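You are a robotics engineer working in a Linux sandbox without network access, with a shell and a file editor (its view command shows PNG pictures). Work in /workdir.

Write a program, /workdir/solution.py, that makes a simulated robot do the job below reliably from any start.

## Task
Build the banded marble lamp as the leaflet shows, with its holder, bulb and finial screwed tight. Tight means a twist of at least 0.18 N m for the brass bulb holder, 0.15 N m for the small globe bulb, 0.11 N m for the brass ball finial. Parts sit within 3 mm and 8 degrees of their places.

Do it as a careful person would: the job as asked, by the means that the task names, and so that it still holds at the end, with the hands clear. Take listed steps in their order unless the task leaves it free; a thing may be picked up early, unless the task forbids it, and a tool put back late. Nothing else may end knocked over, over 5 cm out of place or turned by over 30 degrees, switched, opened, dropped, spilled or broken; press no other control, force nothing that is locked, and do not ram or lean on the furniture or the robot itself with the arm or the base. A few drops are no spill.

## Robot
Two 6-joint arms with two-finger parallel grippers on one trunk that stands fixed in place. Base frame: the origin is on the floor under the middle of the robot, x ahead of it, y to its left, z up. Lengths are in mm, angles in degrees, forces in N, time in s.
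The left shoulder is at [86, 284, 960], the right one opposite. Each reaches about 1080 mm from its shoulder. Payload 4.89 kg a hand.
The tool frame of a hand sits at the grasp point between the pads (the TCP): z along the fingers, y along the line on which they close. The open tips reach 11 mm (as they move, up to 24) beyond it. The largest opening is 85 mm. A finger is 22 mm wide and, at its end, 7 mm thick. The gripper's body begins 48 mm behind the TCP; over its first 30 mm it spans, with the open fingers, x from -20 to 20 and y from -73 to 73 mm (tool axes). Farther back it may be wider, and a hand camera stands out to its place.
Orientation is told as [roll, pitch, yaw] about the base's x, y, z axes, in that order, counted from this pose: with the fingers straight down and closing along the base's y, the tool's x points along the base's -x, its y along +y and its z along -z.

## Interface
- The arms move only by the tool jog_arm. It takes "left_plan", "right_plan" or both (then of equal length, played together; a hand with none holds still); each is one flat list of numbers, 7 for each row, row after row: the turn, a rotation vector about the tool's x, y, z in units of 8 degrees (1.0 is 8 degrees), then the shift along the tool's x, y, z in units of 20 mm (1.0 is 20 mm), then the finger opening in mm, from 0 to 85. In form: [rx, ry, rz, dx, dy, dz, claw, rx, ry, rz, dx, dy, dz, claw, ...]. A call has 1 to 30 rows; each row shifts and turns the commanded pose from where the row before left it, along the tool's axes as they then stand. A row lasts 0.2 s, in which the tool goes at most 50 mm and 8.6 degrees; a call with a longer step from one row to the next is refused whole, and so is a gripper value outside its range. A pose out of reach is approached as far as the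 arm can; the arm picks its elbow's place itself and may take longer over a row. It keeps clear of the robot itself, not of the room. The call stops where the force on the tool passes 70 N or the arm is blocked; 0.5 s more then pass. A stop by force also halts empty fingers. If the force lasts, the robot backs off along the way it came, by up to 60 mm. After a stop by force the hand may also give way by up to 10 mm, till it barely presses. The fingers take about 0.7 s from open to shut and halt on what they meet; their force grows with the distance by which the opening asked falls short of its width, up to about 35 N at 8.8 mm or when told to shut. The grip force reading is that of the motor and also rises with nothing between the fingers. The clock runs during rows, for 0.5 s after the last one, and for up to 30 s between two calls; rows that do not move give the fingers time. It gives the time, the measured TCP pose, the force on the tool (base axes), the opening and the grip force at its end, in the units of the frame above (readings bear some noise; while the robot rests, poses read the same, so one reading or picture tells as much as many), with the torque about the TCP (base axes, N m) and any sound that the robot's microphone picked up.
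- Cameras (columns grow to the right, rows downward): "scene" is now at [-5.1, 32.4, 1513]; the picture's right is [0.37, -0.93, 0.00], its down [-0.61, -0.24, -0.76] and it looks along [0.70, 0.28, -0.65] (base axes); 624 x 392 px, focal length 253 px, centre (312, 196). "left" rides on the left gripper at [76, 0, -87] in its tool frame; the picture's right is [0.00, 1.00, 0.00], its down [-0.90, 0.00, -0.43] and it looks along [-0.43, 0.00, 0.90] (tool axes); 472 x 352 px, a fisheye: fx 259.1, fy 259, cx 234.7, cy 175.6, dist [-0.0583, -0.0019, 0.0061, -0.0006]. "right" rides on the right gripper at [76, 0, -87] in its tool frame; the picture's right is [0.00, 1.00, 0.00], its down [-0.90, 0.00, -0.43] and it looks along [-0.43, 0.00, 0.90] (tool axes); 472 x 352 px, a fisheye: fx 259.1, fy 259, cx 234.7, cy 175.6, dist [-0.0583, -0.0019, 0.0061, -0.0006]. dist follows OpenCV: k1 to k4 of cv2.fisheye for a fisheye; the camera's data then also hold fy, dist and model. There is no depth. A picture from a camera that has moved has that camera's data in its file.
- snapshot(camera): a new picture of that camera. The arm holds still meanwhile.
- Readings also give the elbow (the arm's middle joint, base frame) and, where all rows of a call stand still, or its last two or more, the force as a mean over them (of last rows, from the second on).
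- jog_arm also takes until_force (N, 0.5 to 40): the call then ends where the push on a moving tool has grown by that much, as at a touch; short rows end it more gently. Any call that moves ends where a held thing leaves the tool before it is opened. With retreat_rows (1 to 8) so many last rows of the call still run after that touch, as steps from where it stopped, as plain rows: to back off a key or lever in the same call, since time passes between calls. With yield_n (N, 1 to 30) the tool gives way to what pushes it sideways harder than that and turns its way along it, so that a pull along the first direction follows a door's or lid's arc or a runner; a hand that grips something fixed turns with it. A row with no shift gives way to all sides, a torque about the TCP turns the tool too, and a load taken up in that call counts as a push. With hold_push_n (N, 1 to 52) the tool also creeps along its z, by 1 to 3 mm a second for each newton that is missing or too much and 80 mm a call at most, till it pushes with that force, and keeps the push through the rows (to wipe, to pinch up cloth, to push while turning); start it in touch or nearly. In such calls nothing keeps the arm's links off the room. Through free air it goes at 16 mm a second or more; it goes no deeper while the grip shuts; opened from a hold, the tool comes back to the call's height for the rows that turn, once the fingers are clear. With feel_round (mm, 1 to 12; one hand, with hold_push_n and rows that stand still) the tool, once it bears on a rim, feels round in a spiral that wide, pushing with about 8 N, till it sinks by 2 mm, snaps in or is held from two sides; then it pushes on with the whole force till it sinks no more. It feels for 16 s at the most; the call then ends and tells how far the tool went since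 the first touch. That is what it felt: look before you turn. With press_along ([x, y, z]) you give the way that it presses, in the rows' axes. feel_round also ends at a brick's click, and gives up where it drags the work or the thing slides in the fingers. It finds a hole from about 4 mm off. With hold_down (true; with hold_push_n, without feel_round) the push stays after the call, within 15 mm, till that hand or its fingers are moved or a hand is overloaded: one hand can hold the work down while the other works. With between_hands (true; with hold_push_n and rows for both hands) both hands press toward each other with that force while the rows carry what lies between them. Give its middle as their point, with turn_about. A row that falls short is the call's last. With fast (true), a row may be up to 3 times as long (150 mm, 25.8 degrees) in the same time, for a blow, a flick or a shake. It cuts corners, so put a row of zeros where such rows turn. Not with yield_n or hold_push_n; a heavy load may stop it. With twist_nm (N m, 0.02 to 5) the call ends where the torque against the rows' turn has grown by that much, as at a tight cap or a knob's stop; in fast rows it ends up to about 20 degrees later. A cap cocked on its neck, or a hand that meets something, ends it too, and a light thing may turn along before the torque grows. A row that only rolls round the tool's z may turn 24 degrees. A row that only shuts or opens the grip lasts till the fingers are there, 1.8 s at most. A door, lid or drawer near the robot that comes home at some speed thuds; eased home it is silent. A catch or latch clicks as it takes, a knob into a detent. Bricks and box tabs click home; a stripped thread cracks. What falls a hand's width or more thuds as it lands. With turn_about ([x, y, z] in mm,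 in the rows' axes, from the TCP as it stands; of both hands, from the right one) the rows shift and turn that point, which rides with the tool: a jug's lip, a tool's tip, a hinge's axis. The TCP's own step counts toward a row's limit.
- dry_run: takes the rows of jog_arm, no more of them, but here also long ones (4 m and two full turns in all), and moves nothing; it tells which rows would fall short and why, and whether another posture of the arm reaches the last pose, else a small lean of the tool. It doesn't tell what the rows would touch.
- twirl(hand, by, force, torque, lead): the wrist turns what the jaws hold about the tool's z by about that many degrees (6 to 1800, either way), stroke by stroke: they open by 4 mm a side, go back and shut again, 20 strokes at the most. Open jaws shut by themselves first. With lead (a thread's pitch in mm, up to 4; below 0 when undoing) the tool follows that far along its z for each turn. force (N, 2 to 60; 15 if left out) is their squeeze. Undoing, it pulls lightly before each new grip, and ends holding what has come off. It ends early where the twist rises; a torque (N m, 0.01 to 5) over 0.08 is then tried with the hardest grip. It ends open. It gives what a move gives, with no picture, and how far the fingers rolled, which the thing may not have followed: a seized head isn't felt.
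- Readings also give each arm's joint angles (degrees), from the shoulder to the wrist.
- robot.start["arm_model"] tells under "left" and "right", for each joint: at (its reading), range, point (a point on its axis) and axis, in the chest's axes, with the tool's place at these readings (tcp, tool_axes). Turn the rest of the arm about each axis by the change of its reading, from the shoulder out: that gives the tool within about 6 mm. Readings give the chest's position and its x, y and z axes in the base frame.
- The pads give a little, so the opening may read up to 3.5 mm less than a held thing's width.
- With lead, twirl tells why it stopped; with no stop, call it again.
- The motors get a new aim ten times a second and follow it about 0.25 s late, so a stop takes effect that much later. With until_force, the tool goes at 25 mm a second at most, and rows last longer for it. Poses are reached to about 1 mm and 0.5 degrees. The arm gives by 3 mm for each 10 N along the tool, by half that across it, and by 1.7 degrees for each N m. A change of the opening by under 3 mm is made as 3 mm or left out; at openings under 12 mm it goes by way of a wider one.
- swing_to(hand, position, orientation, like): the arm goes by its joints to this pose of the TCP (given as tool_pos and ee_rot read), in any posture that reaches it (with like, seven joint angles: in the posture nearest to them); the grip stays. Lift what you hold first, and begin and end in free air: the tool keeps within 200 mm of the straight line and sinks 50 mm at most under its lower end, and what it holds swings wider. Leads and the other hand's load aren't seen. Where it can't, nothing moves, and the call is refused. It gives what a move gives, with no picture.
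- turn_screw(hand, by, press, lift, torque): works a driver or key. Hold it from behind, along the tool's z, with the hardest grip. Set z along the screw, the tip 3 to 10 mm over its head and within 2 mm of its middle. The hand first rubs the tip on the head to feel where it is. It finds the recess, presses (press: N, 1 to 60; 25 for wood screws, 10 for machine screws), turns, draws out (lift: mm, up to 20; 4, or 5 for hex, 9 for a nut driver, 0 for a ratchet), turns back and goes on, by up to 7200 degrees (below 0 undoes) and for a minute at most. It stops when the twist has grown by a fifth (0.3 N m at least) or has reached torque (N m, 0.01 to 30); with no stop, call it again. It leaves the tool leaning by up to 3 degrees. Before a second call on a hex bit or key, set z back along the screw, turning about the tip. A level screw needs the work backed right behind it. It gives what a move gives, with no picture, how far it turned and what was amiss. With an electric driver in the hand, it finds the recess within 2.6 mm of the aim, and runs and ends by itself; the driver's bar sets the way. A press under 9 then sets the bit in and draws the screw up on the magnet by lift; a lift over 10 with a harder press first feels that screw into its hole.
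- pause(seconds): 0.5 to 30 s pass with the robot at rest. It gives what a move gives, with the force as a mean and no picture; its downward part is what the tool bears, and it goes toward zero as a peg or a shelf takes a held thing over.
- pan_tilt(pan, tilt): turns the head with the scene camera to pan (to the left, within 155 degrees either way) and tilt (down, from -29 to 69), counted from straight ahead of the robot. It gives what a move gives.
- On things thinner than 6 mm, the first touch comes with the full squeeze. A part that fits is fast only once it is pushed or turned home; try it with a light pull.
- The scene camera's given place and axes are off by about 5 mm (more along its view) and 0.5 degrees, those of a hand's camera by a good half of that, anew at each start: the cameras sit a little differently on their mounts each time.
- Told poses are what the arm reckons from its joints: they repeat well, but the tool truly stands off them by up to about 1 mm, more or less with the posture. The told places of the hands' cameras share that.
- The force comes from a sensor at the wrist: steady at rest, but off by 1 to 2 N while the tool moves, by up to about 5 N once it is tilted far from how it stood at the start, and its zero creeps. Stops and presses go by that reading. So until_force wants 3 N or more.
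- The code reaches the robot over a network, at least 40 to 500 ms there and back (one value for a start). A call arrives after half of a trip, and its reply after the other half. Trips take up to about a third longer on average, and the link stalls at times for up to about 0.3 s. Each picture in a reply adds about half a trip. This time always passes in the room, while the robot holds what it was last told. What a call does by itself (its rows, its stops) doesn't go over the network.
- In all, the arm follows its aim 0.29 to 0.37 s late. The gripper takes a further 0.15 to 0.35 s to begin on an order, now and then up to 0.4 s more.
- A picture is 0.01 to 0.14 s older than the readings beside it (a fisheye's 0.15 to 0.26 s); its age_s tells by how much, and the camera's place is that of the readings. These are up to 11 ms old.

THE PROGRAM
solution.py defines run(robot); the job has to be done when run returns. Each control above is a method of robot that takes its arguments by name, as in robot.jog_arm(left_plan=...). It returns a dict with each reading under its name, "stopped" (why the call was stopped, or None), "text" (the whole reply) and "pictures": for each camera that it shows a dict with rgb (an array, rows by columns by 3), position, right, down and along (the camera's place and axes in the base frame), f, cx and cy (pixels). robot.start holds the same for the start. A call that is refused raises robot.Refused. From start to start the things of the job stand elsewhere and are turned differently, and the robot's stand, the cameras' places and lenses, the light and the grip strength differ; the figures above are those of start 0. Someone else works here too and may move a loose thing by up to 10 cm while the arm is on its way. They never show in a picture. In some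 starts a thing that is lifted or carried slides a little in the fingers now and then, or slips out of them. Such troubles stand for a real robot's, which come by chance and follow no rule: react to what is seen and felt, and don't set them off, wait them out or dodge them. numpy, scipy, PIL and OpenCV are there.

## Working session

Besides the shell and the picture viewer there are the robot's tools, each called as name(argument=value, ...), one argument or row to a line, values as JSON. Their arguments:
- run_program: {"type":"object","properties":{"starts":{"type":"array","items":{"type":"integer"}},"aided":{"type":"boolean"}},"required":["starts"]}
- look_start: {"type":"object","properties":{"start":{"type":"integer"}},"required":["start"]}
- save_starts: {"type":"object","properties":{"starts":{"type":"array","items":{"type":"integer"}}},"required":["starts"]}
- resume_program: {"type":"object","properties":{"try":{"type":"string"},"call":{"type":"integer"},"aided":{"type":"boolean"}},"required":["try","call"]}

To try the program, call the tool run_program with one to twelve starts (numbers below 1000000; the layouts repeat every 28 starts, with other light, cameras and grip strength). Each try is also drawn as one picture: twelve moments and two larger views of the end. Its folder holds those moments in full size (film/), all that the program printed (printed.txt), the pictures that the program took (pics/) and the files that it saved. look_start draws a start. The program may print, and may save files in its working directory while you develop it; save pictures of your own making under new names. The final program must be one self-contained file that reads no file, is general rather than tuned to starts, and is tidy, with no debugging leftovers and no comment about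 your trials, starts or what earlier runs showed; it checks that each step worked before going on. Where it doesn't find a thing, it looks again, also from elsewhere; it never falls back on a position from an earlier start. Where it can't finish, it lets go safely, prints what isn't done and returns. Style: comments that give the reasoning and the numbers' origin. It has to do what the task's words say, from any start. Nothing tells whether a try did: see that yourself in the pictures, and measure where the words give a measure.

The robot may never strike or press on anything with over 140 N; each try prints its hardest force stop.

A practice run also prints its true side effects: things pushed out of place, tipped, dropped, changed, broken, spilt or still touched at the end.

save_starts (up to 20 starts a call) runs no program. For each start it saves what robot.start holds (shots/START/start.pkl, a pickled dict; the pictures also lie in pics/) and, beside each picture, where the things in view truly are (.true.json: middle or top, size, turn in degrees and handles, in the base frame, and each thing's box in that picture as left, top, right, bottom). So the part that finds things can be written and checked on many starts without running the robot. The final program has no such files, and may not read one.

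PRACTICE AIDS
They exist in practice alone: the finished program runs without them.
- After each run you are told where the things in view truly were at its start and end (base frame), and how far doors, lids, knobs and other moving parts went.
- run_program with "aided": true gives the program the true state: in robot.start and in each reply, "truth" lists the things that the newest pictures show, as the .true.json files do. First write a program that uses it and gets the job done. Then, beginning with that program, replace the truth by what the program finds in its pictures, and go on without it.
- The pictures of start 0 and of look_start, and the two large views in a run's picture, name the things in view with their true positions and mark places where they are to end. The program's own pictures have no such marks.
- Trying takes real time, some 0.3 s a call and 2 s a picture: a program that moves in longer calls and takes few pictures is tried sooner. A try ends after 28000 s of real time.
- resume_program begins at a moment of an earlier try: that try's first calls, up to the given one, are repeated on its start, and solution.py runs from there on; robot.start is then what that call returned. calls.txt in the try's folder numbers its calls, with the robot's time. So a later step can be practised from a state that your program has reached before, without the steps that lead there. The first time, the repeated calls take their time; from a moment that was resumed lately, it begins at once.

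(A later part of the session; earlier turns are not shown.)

View /tmp/m.png

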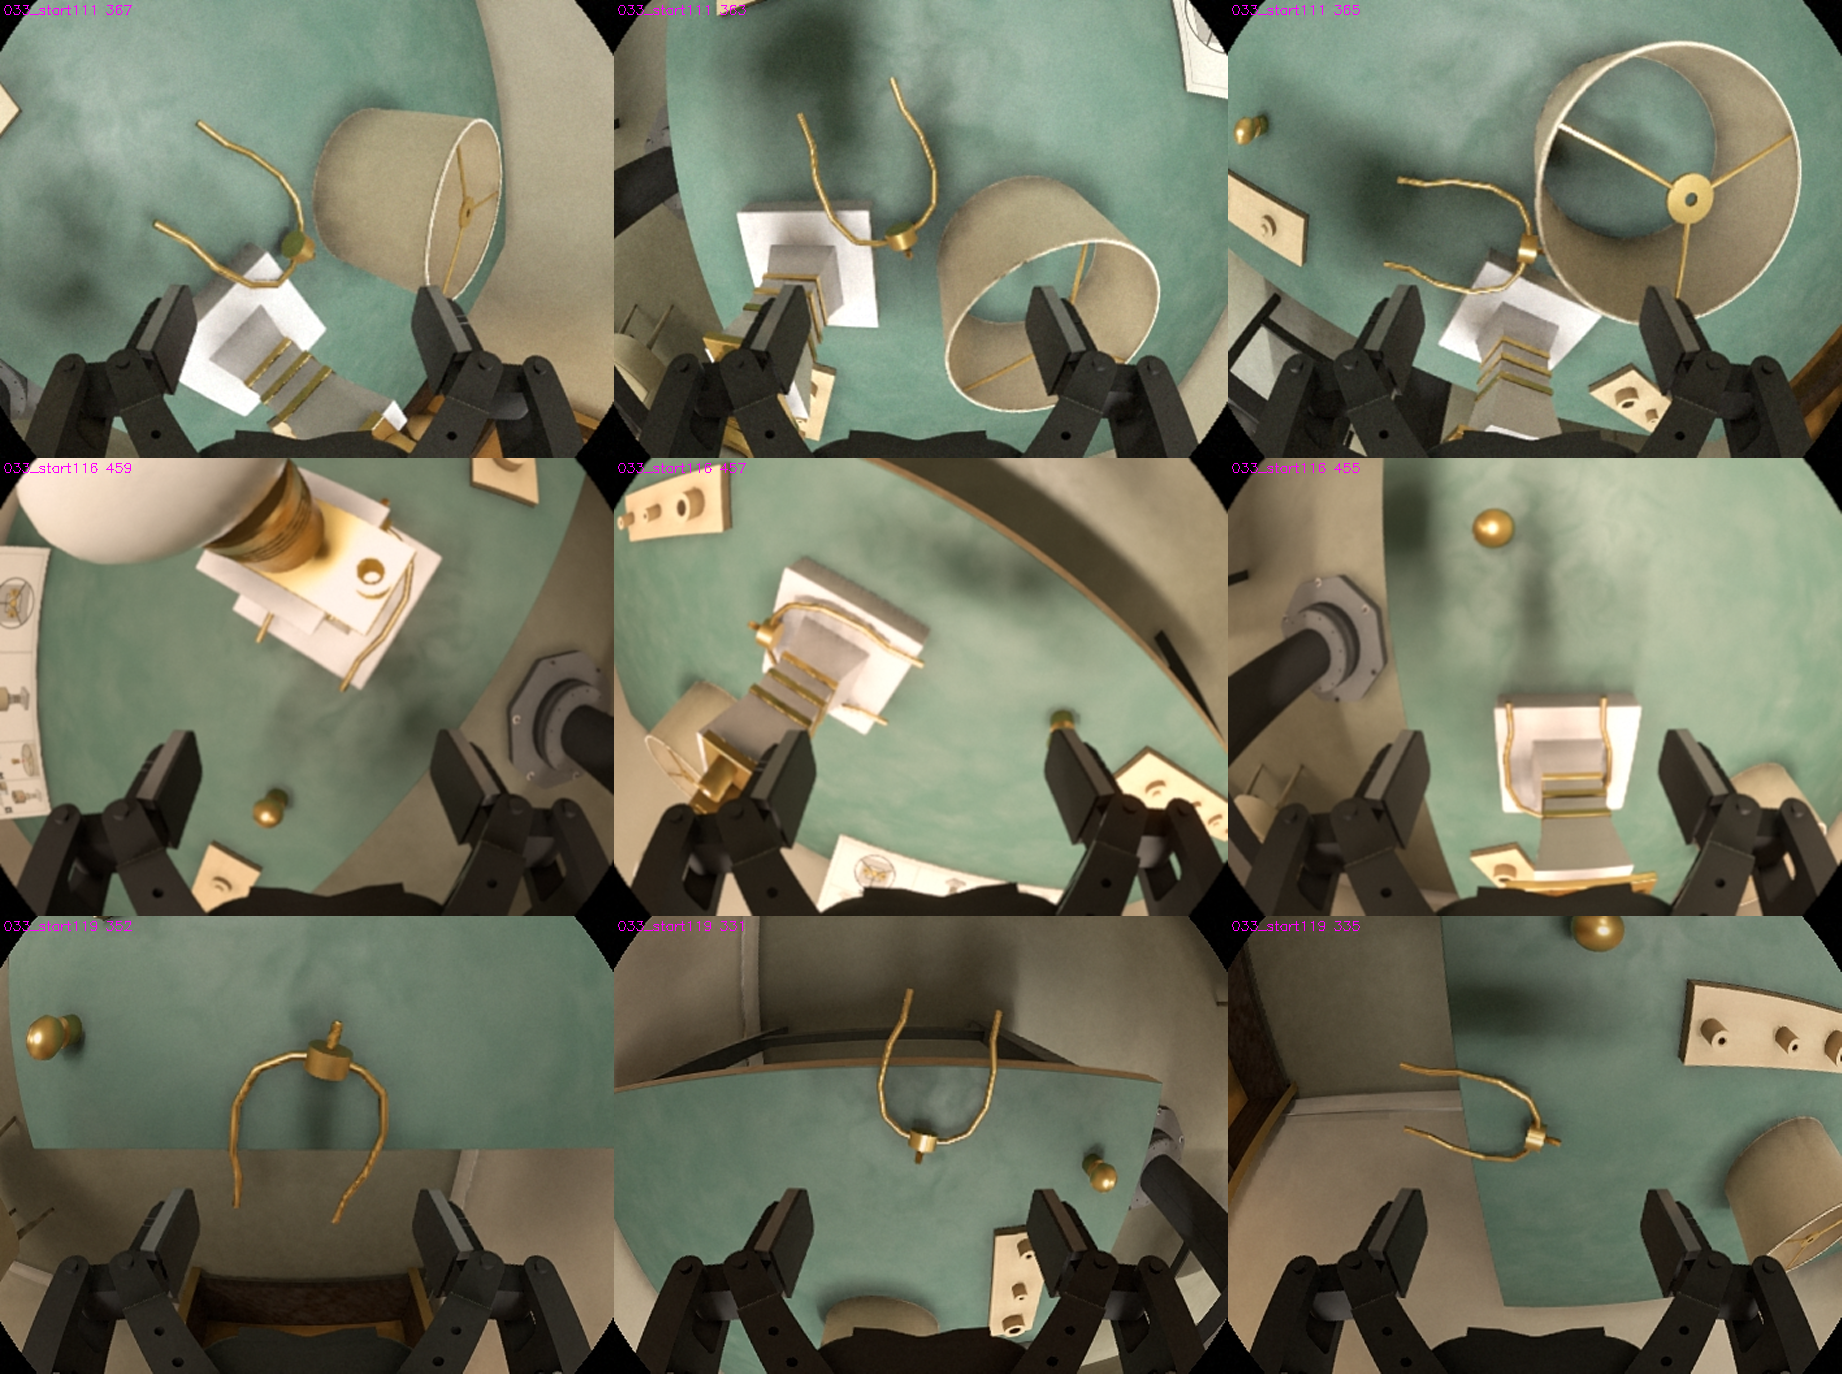

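```bash
cat /tmp/sim.txt; ps aux | grep -c simall; cd /workdir; wc -l src/*; cat dev/build.sh; cat dev/simall.sh; tail -5 src/80_shop.py | cat -A | cut -c1-100
```

```text
2
   253 src/10_geom.py
    80 src/20_parts.py
   315 src/30_cam.py
   336 src/40_find.py
   241 src/50_reach.py
   114 src/60_arm.py
   379 src/70_plan.py
   303 src/80_shop.py
   493 src/90_job.py
  2514 total
#!/bin/bash
# build.sh final | build.sh [resume ckpt|-] [extra.py]
cd /workdir
if [ "$1" = final ]; then cat src/*.py > solution.py; exit; fi
cat src/*.py dev/harness.py > solution.py
[ -n "$1" ] && [ "$1" != - ] && echo "RESUME='/workdir/runs/$1'" >> solution.py
[ -n "$2" ] && cat dev/$2 >> solution.py
python3 -m py_compile solution.py && echo built
#!/bin/bash
# simall.sh from to [opts]
cd /workdir/dev; export OMP_NUM_THREADS=1 OPENBLAS_NUM_THREADS=1; a=$1; b=$2; shift 2
timeout 570 python3 sim.py "$@" $(seq $a 2 $b) > /tmp/a.txt 2>&1 & timeout 570 python3 sim.py "$@" $(seq $((a+1)) 2 $b) > /tmp/b.txt 2>&1; wait
sort -n /tmp/a.txt /tmp/b.txt > /tmp/all.txt
grep -v "OK .*bad 0  " /tmp/all.txt | grep -v "OK .*bad 0 $" | cut -c1-260 | head -40
awk '/OK/{n++;p+=$4;c+=$8;if($8+0>m)m=$8+0} END{print n" of "NR" ok, picks "p/n", cpu "c/n" max "m}' /tmp/all.txt
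        if best.score > PRESENT:$
            part.T, arm.in_hand, before = best.T, inverse(view.tool) @ best.T, part.T$
            if part.kind == 'shade' and askew(before, part.T) > 10:  # the way that was planned for 
                raise Trouble('the shade has swung in the fingers')$
        return best.score$
```

```bash
cd /workdir; cat src/80_shop.py
```

```text
# ======================================================================================
# What the robot knows of the bench, and how it looks at it
# ======================================================================================

# x, y, pitch and yaw of the hand for the overview. Every place within reach is seen from at
# least three sides, and 300 mm over the bench the hand clears all that stands on it at first.
OVERVIEW = {
    'left': [(700, 660, 0, 0), (800, 620, -10, -70), (870, 420, -8, 0), (700, 400, 0, 0), (790, 300, -5, 90),
             (820, 170, -10, -10), (680, 150, 0, 0)],
    'right': [(680, 60, 0, 0), (830, -30, -18, 15), (790, -60, -12, -80), (680, -200, 0, 0), (860, -230, -8, 0),
              (790, -280, 0, 80)],
}
CLOSE_REACHES = (8, 5, 3, 2, 1.2)  # px: a close picture shows the survey's 2 to 3 mm of error larger
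PRESENT = 0.3  # close up, a thing in its place scores 0.4 to 0.85, and an empty place under 0.2
FAINT = 0.2  # marble on marble, or brass in glare, shows no more than this
FIRM = 0.45  # a part that is held as supposed scores over 0.55
LEANING = (8, 8, 0.7, 1.5, 1.5, 8)  # one picture tells little of height and tilt, so these stay near what is known
# On the lamp the saddle can turn a little about the rod, and the harp rocks in its sleeves.
PLAY = {'saddle': (0.05, 0.05, 0.02, 0.02, 0.02, 3), 'harp': (0.2, 0.2, 0.02, 1.5, 0.2, 0.2)}


def viewpoints(point, distance, things, count):
    """Poses from which a hand camera sees a point from different sides."""
    options = []
    for side, yaw, lean, farther in itertools.product(SIDES, range(0, 360, 30), (0, 20, 40), (0, 70)):
        outward = unit((point - shoulder(side)) * [1, 1, 0])
        R = turn(cross(outward, UP), lean) @ hand_down(yaw)
        T = pose(point - R @ place(CAMERA, (distance + farther) * UP), R)
        q, sight = joints(side, T), R @ CAMERA[:3, 2]
        if q is not None and sight[2] < -0.6:  # the camera keeps farther off only where tall things leave no room
            options.append((strain(q) + lean / 40 + q[0] / 40 + farther / 7, side, T, sight))
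    chosen = []
    while options and len(chosen) < count:
        # A second picture is worth most from a new direction, and quickest with the same arm.
        options.sort(key=lambda o: o[0] + sum(max(0, 55 - angle(o[3], c[3])) / 12 + (o[1] != c[1]) for c in chosen))
        _, side, T, _ = option = options.pop(0)
        eye = place(T, CAMERA[:3, 3])
        hidden = any(solid.hides(place(inverse(thing.T), [point]), place(inverse(thing.T), eye), 3.0)[0]
                     for thing in things if np.linalg.norm(thing.middle - point) > 25 for solid in thing.shape.solids)
        # The fingers may open as the hand arrives and shut as it leaves, so nothing may stand between them.
        if not hidden and bench_gap(T, 85) > 55 and all(free(side, T, opening, things, 15) for opening in (85, 45, 0)):
            chosen.append(option)
    return [(side, T) for _, side, T, _ in chosen]


def grooves(holder, view):
    """The ripple in brightness along the holder's upper half less that along its lower half."""
    eye = place(inverse(holder.T), view.T[:3, 3])
    heights = np.arange(5, 35.1, 0.25)
    skin = np.array([15 * heading(bearing(eye) + a) + heights[:, None] * UP for a in range(-50, 51, 10)])
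    profile = view.sample(view.rgb.astype(np.float32), view.project(place(holder.T, skin))).mean(-1)
    # The grooves are 3 mm apart, which is 12 samples: the difference of two blurs passes that.
    ripple = abs(cv2.GaussianBlur(profile, (9, 1), 1.5) - cv2.GaussianBlur(profile, (31, 1), 6))
    return ripple[:, (heights > 22) & (heights < 33)].mean() - ripple[:, (heights > 7) & (heights < 18)].mean()


def astray(step, part, base):
    """Whether a part is held up on the rod's shoulder, or is a harp with its tips beside their sleeves."""
    if step.kind == 'harp':  # a tip beside its sleeve is 8 mm off, and goes down just as far as one inside
        tips = place(inverse(base) @ part.T, SLEEVES * X)[:, :2]
        return np.linalg.norm(abs(tips) - [SLEEVE_X, 0], axis=1).max() > 5
    return step.on_rod and part.T[2, 3] - TABLE > (step.seat + SHOULDER) / 2


class Workshop:
    def __init__(self, robot):
        self.link = Link(robot)
        self.arms = {side: Arm(self.link, side) for side in SIDES}
        self.things = []  # all that is known to be on the bench or in a hand
        self.lamp = []  # the foot and the parts fitted to it, in order
        self.bench = None
        self.shunned = []  # poses of the tool at which something went wrong
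        self.lost = []  # things that are not where they were, in their last known poses
        self.fruitless = 0  # surveys in a row that left something unfound

    def loose(self, kind=None):
        return [thing for thing in but(self.things, *self.lamp) if kind in (None, thing.kind)]

    def base(self):
        """The frame of the part last fitted, at the height of the foot's underside."""
        return self.lamp[-1].T @ pose(-([0] + [step.seat for step in STEPS])[len(self.lamp) - 1] * UP)

    def travel(self, arm, T):
        load = None if arm.held is None else (arm.held.kind, arm.in_hand)
        way = route(arm.side, arm.tool, T, arm.opening if load is None else arm.width + 4, but(self.things, arm.held),
                    self.arms[OTHER[arm.side]].spine, load)
        self.shunned.append(T)  # till the arm is there
        if way is None:
            raise Trouble(f'the {arm.side} arm finds no free way')
        arm.follow(way, rest=2)
        self.shunned.pop()

    def park(self, arm):
        if np.linalg.norm(arm.tool[:3, 3] - PARK[arm.side][:3, 3]) > 20:
            self.travel(arm, PARK[arm.side])

    def go(self, arm, T):
        self.park(self.arms[OTHER[arm.side]])
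        self.travel(arm, T)

    def views_from(self, poses):
        """Pictures from those of the poses that can be got to."""
        views = []
        for side, T in poses:
            arm = self.arms[side]
            try:
                self.go(arm, T)
            except Trouble:
                continue
            if arm.opening < 85:  # wide open, the fingers hide the least
                arm.fingers(85)
            views.append(arm.look())
        return views

    def overview(self):
        poses = []
        for side in SIDES:
            for x, y, pitch, yaw in OVERVIEW[side]:
                heights = (pose((x, y, TABLE + z), hand_down(yaw, pitch)) for z in (300, 330, 360))
                poses += [(side, T) for T in heights if free(side, T, 85, self.things, 25)][:1]
        return self.views_from(poses)

    def survey(self):
        """Look the whole bench over: keep what is where it was, and search for the rest."""
        views, first = self.overview(), self.bench is None
        if first:
            calibrate([], views, (5, 4, 2))
        ground = Ground(views)
        if first:
            self.bench = ground.bench
        if len(self.lamp) == 1:  # a bare foot is set up anew, wherever it now stands
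            self.lamp = []
        kept = [thing for thing in self.loose() if not thing.doubted and self.still_there(thing, views)]
        self.lost += but(self.loose(), *kept)
        self.things = self.lamp + kept
        if self.lamp:
            self.find_lamp(ground)
        take_stock(ground, self.things, [thing.kind for thing in self.lost if thing.fallen])
        if first:
            calibrate([thing for thing in self.things if thing.kind != 'leaflet'], views, (2, 1.5))
        for kind in missing(self.things):
            self.hunt(kind, ground)
        self.lost = [thing for thing in self.lost if thing.kind in missing(self.things)]
        self.fruitless = self.fruitless + 1 if missing(self.things) else 0

    def still_there(self, thing, views):
        """What no picture shows is taken to be where it was."""
        before, score = thing.T, settle(thing, views, self.things)
        if score is None or score <= TRUSTED:
            thing.T = before
        return score is None or score > TRUSTED

    def hunt(self, kind, ground):
        """Look closely where a missing thing was last seen, and where the bench shows something unknown."""
        last = of_kind(self.lost, kind)[-1:]
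        origin = last[0].middle if last else np.r_[GRID_LOW + CELL * np.array(GRID_SIZE) / 2, TABLE]
        # A part that falls comes to rest within about 100 mm, unless it rolls.
        places = [(np.linalg.norm((at - origin)[:2]), at, 10) for at in ground.patches(self.things)]
        places += [(130, origin, 100)] * len(last)
        leads, count = [], len(self.things)
        for _, at, within in sorted(places, key=lambda entry: entry[0])[:3 + self.fruitless]:
            # Among so many poses a wrong one may score 0.5, so a weak lead waits for a look of its own.
            leads += self.search(kind, ground, at, within, 0.55)
            if len(self.things) > count:
                return
        due = STEPS[len(self.lamp) - 1]
        on_lamp = self.find_on_lamp(due, best_views(self.lamp[-1], ground.views, 1)) if self.lamp and kind == due.kind else None
        if on_lamp and self.adopt(due, on_lamp, TRUSTED):
            return
        lead = max(leads, key=lambda guess: guess.score or 0, default=None)
        if lead and (lead.score or 0) > PRESENT:
            self.search(kind, ground, lead.middle, 10, TRUSTED)
        if len(self.things) == count and on_lamp and last and in_line(last[0], self.lamp[0], 20):
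            self.adopt(due, on_lamp, FAINT)

    def search(self, kind, ground, at, within, bar):
        """Take close pictures of a place and try the thing there any way up; returns what was tried."""
        at = np.r_[at[:2], TABLE + 15]
        close = self.views_from(viewpoints(at, 140 + 1.5 * SHAPES[kind].radius, self.things, min(3 + self.fruitless, 6)))
        ground = Ground(ground.views + close)
        guesses = fallen_guesses(ground, self.things, kind, at, within) if kind not in FIXED else []
        guesses += usual_guesses(ground, self.things, [kind])
        for guess in guesses:
            guess.fallen = True
        accept(guesses, ground.views, self.things, bar)
        return guesses

    def find_on_lamp(self, step, views):
        """A part that was let go over the lamp is in its seat, lies on its thread, or has gone astray."""
        base = self.base()
        point = place(base, (step.rests + 10) * UP)
        views = views + self.views_from(viewpoints(point, 150 + SHAPES[step.kind].radius, self.things, 2))
        seated = [Thing(step.kind, shifted(goal, (step.rests - step.seat) * UP)) for goal in step.goals(base)[:2]]
        amiss = [pose(SHOULDER * UP, turn(UP, yaw)) for yaw in range(0, 180, 10) if step.on_rod]
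        if step is HARP:
            amiss = [pose(step.seat * UP + 8 * way, turn(X, lean)) for way in circle(8) for lean in range(-8, 9, 4)]
        trials = seated + [Thing(step.kind, base @ T) for T in amiss]
        fit(self.lamp, views, self.things + seated[:1], RESTING, CLOSE_REACHES)
        for trial in trials:
            trial.score = fit([trial], views, self.things, (0.7, 0.7, 0.3, 0.3, 0.3, 3), CLOSE_REACHES[1:]) or 0
        return max(trials, key=lambda trial: trial.score)

    def adopt(self, step, part, bar):
        """Take a part as being on the lamp if it scores enough, and as fitted if it needs nothing more."""
        if part.score > bar:
            part.inspected = True
            self.things.append(part)
            if not step.thread and not astray(step, part, self.base()):
                self.lamp.append(part)
        return part.score > bar

    def find_lamp(self, ground):
        """The lamp, as far as it is built, is where it was or else where the bench shows a foot."""
        foot = self.lamp[0]
        on_foot = [inverse(foot.T) @ part.T for part in self.lamp]
        guesses = ground.guesses('foot', USUAL_RESTS['foot'], ground.covered(self.loose()), 3)
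        places = [foot.T] + [max((guess.T @ pose(R=turn(UP, yaw)) for yaw in SQUARE), key=lambda T: T[:3, 0] @ foot.T[:3, 0])
                             for guess in guesses]
        trials = [[Thing(part.kind, T @ local) for part, local in zip(self.lamp, on_foot)] for T in places]
        best = max(trials, key=lambda trial: fit(trial, best_views(trial[0], ground.views), trial + self.loose()) or 0)
        for part, found in zip(self.lamp, best):
            part.T = found.T

    def confirm(self, group, views):
        """Correct the place of things that stand together from close pictures, which must show them."""
        before = [thing.T for thing in group]
        for harp in of_kind(group, 'harp'):
            self.rock(group[group.index(harp):], views)
        fit(group, views, self.things, RESTING if group[0].level else LEANING, CLOSE_REACHES)
        score = merit(group[0], views, self.things) if len(group) == 1 else support(group, views, self.things)
        if (score or 0) < PRESENT:
            for thing, T in zip(group, before):
                thing.T = T
            raise Trouble(f'the {group[0].kind} is not seen where it was', group[0])
        if not group[0].level and group[0].clearance < 0:  # depth is what a picture tells least, and nothing lies in the bench
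            group[0].T = shifted(group[0].T, -group[0].clearance * UP)
        for i, thing in enumerate(group):
            if i and thing.kind in PLAY:
                fit(group[i:], views, self.things, PLAY[thing.kind], CLOSE_REACHES[1:], thing.T)

    def rock(self, top, views):
        """In its sockets the harp, with what is on it, may have flopped farther than a fit follows thin wire."""
        pivot, others = top[0].T, but(self.things, *top)
        trials = [[Thing(part.kind, turned(part.T, turn(pivot[:3, 0], lean), pivot[:3, 3])) for part in top]
                  for lean in (0, -2, 2, -4, 4)]
        best = max(trials, key=lambda trial: fit(trial, views, others + trial, PLAY['harp'], CLOSE_REACHES[1:], pivot) or 0)
        for part, found in zip(top, best):
            part.T = found.T

    def vanished(self, view, but_for):
        """Loose things that this picture should show well, and does not."""
        near = [thing for thing in but(self.loose(), *but_for) if thing.kind != 'leaflet' and best_views(thing, [view])
                and np.linalg.norm(thing.middle - view.T[:3, 3]) < 300 + thing.shape.radius]
        shares = [(thing, support([thing], [view], self.things)) for thing in near]
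        return [thing for thing, share in shares if share is not None and share < 0.15]

    def inspect(self, thing):
        """Two close pictures settle a part's tilt, and which end of the holder is which."""
        if thing.inspected or thing.level and thing.kind != 'holder':
            return
        views = self.views_from(viewpoints(thing.middle, 175, self.things, 2))
        if not thing.level:
            fit([thing], views, self.things, FREE, CLOSE_REACHES)
            if thing.kind in BALLS:
                turn_stem(thing, views, self.things)
            if thing.clearance < 2:  # within the fit's error of the bench, so on it
                thing.T = shifted(thing.T, -thing.clearance * UP)
        self.confirm([thing], views)
        if thing.kind == 'holder' and sum(grooves(thing, view) for view in views) < 0:
            thing.T = thing.T @ pose(2 * thing.shape.middle, turn(X, 180))
        thing.inspected = True

    def see_held(self, arm, view):
        """Find how the part lies between the pads. They leave it free to slide along them and to pivot."""
        frame = view.tool @ pose((fingertip(arm.width) - 10) * UP)
        spread = (3, 0.4, 3, 0.3, 1.5, 0.3)
        if arm.held.kind in BALLS:
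            # A ball can also swivel, but that shows only from the side: from above it hides its stem.
            swivel = 3 if angle(view.T[:3, 2], -arm.held.T[:3, 2]) > 45 else 0.15
            spread = spread[:3] + (swivel,) * 3
        elif arm.width < 25 and arm.held.kind != 'foot':  # held by a small round hub or sleeve, or by a thin wall
            spread = spread[:3] + (1.5,) * 3
        part, others, down = arm.held, but(self.things, arm.held), unit(view.tool[2, 1] * view.tool[:3, 1] - UP)

        def tried(slide, swing):
            trial = Thing(part.kind, turned(shifted(part.T, slide * down), turn(frame[:3, 1], swing), frame[:3, 3]))
            far = bool(slide) or abs(swing) > 4  # then it may have gone sideways too
            trial.score = (fit([trial], [view], others, spread, (14, 10) * far + CLOSE_REACHES, frame) or 0) - 0.04 * far
            return trial

        # A part that slides goes down, mostly along the camera's line of sight, where a fit alone would not follow it.
        most = place(part.T, part.shape.corners)[:, 2].max() - frame[2, 3] + 14
        trials = [tried(slide, 0) for slide in np.arange(0, max(most, 1), 4)]
        # Nor would it follow the harp's legs once they have swung by more than the wire is thick.
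        trials += [tried(0, swing) for swing in (-4, -2, 2, 4) if part.kind == 'harp']
        if part.shape.airy and max(trial.score for trial in trials) < FIRM:  # so tall a part swings far at a light touch
            trials += [tried(slide, swing) for slide in (0, 7) for swing in range(-65, 70, 10)]
        best = max(trials, key=lambda trial: trial.score)
        if best.score > PRESENT:
            part.T, arm.in_hand, before = best.T, inverse(view.tool) @ best.T, part.T
            if part.kind == 'shade' and askew(before, part.T) > 10:  # the way that was planned for it no longer holds
                raise Trouble('the shade has swung in the fingers')
        return best.score
```

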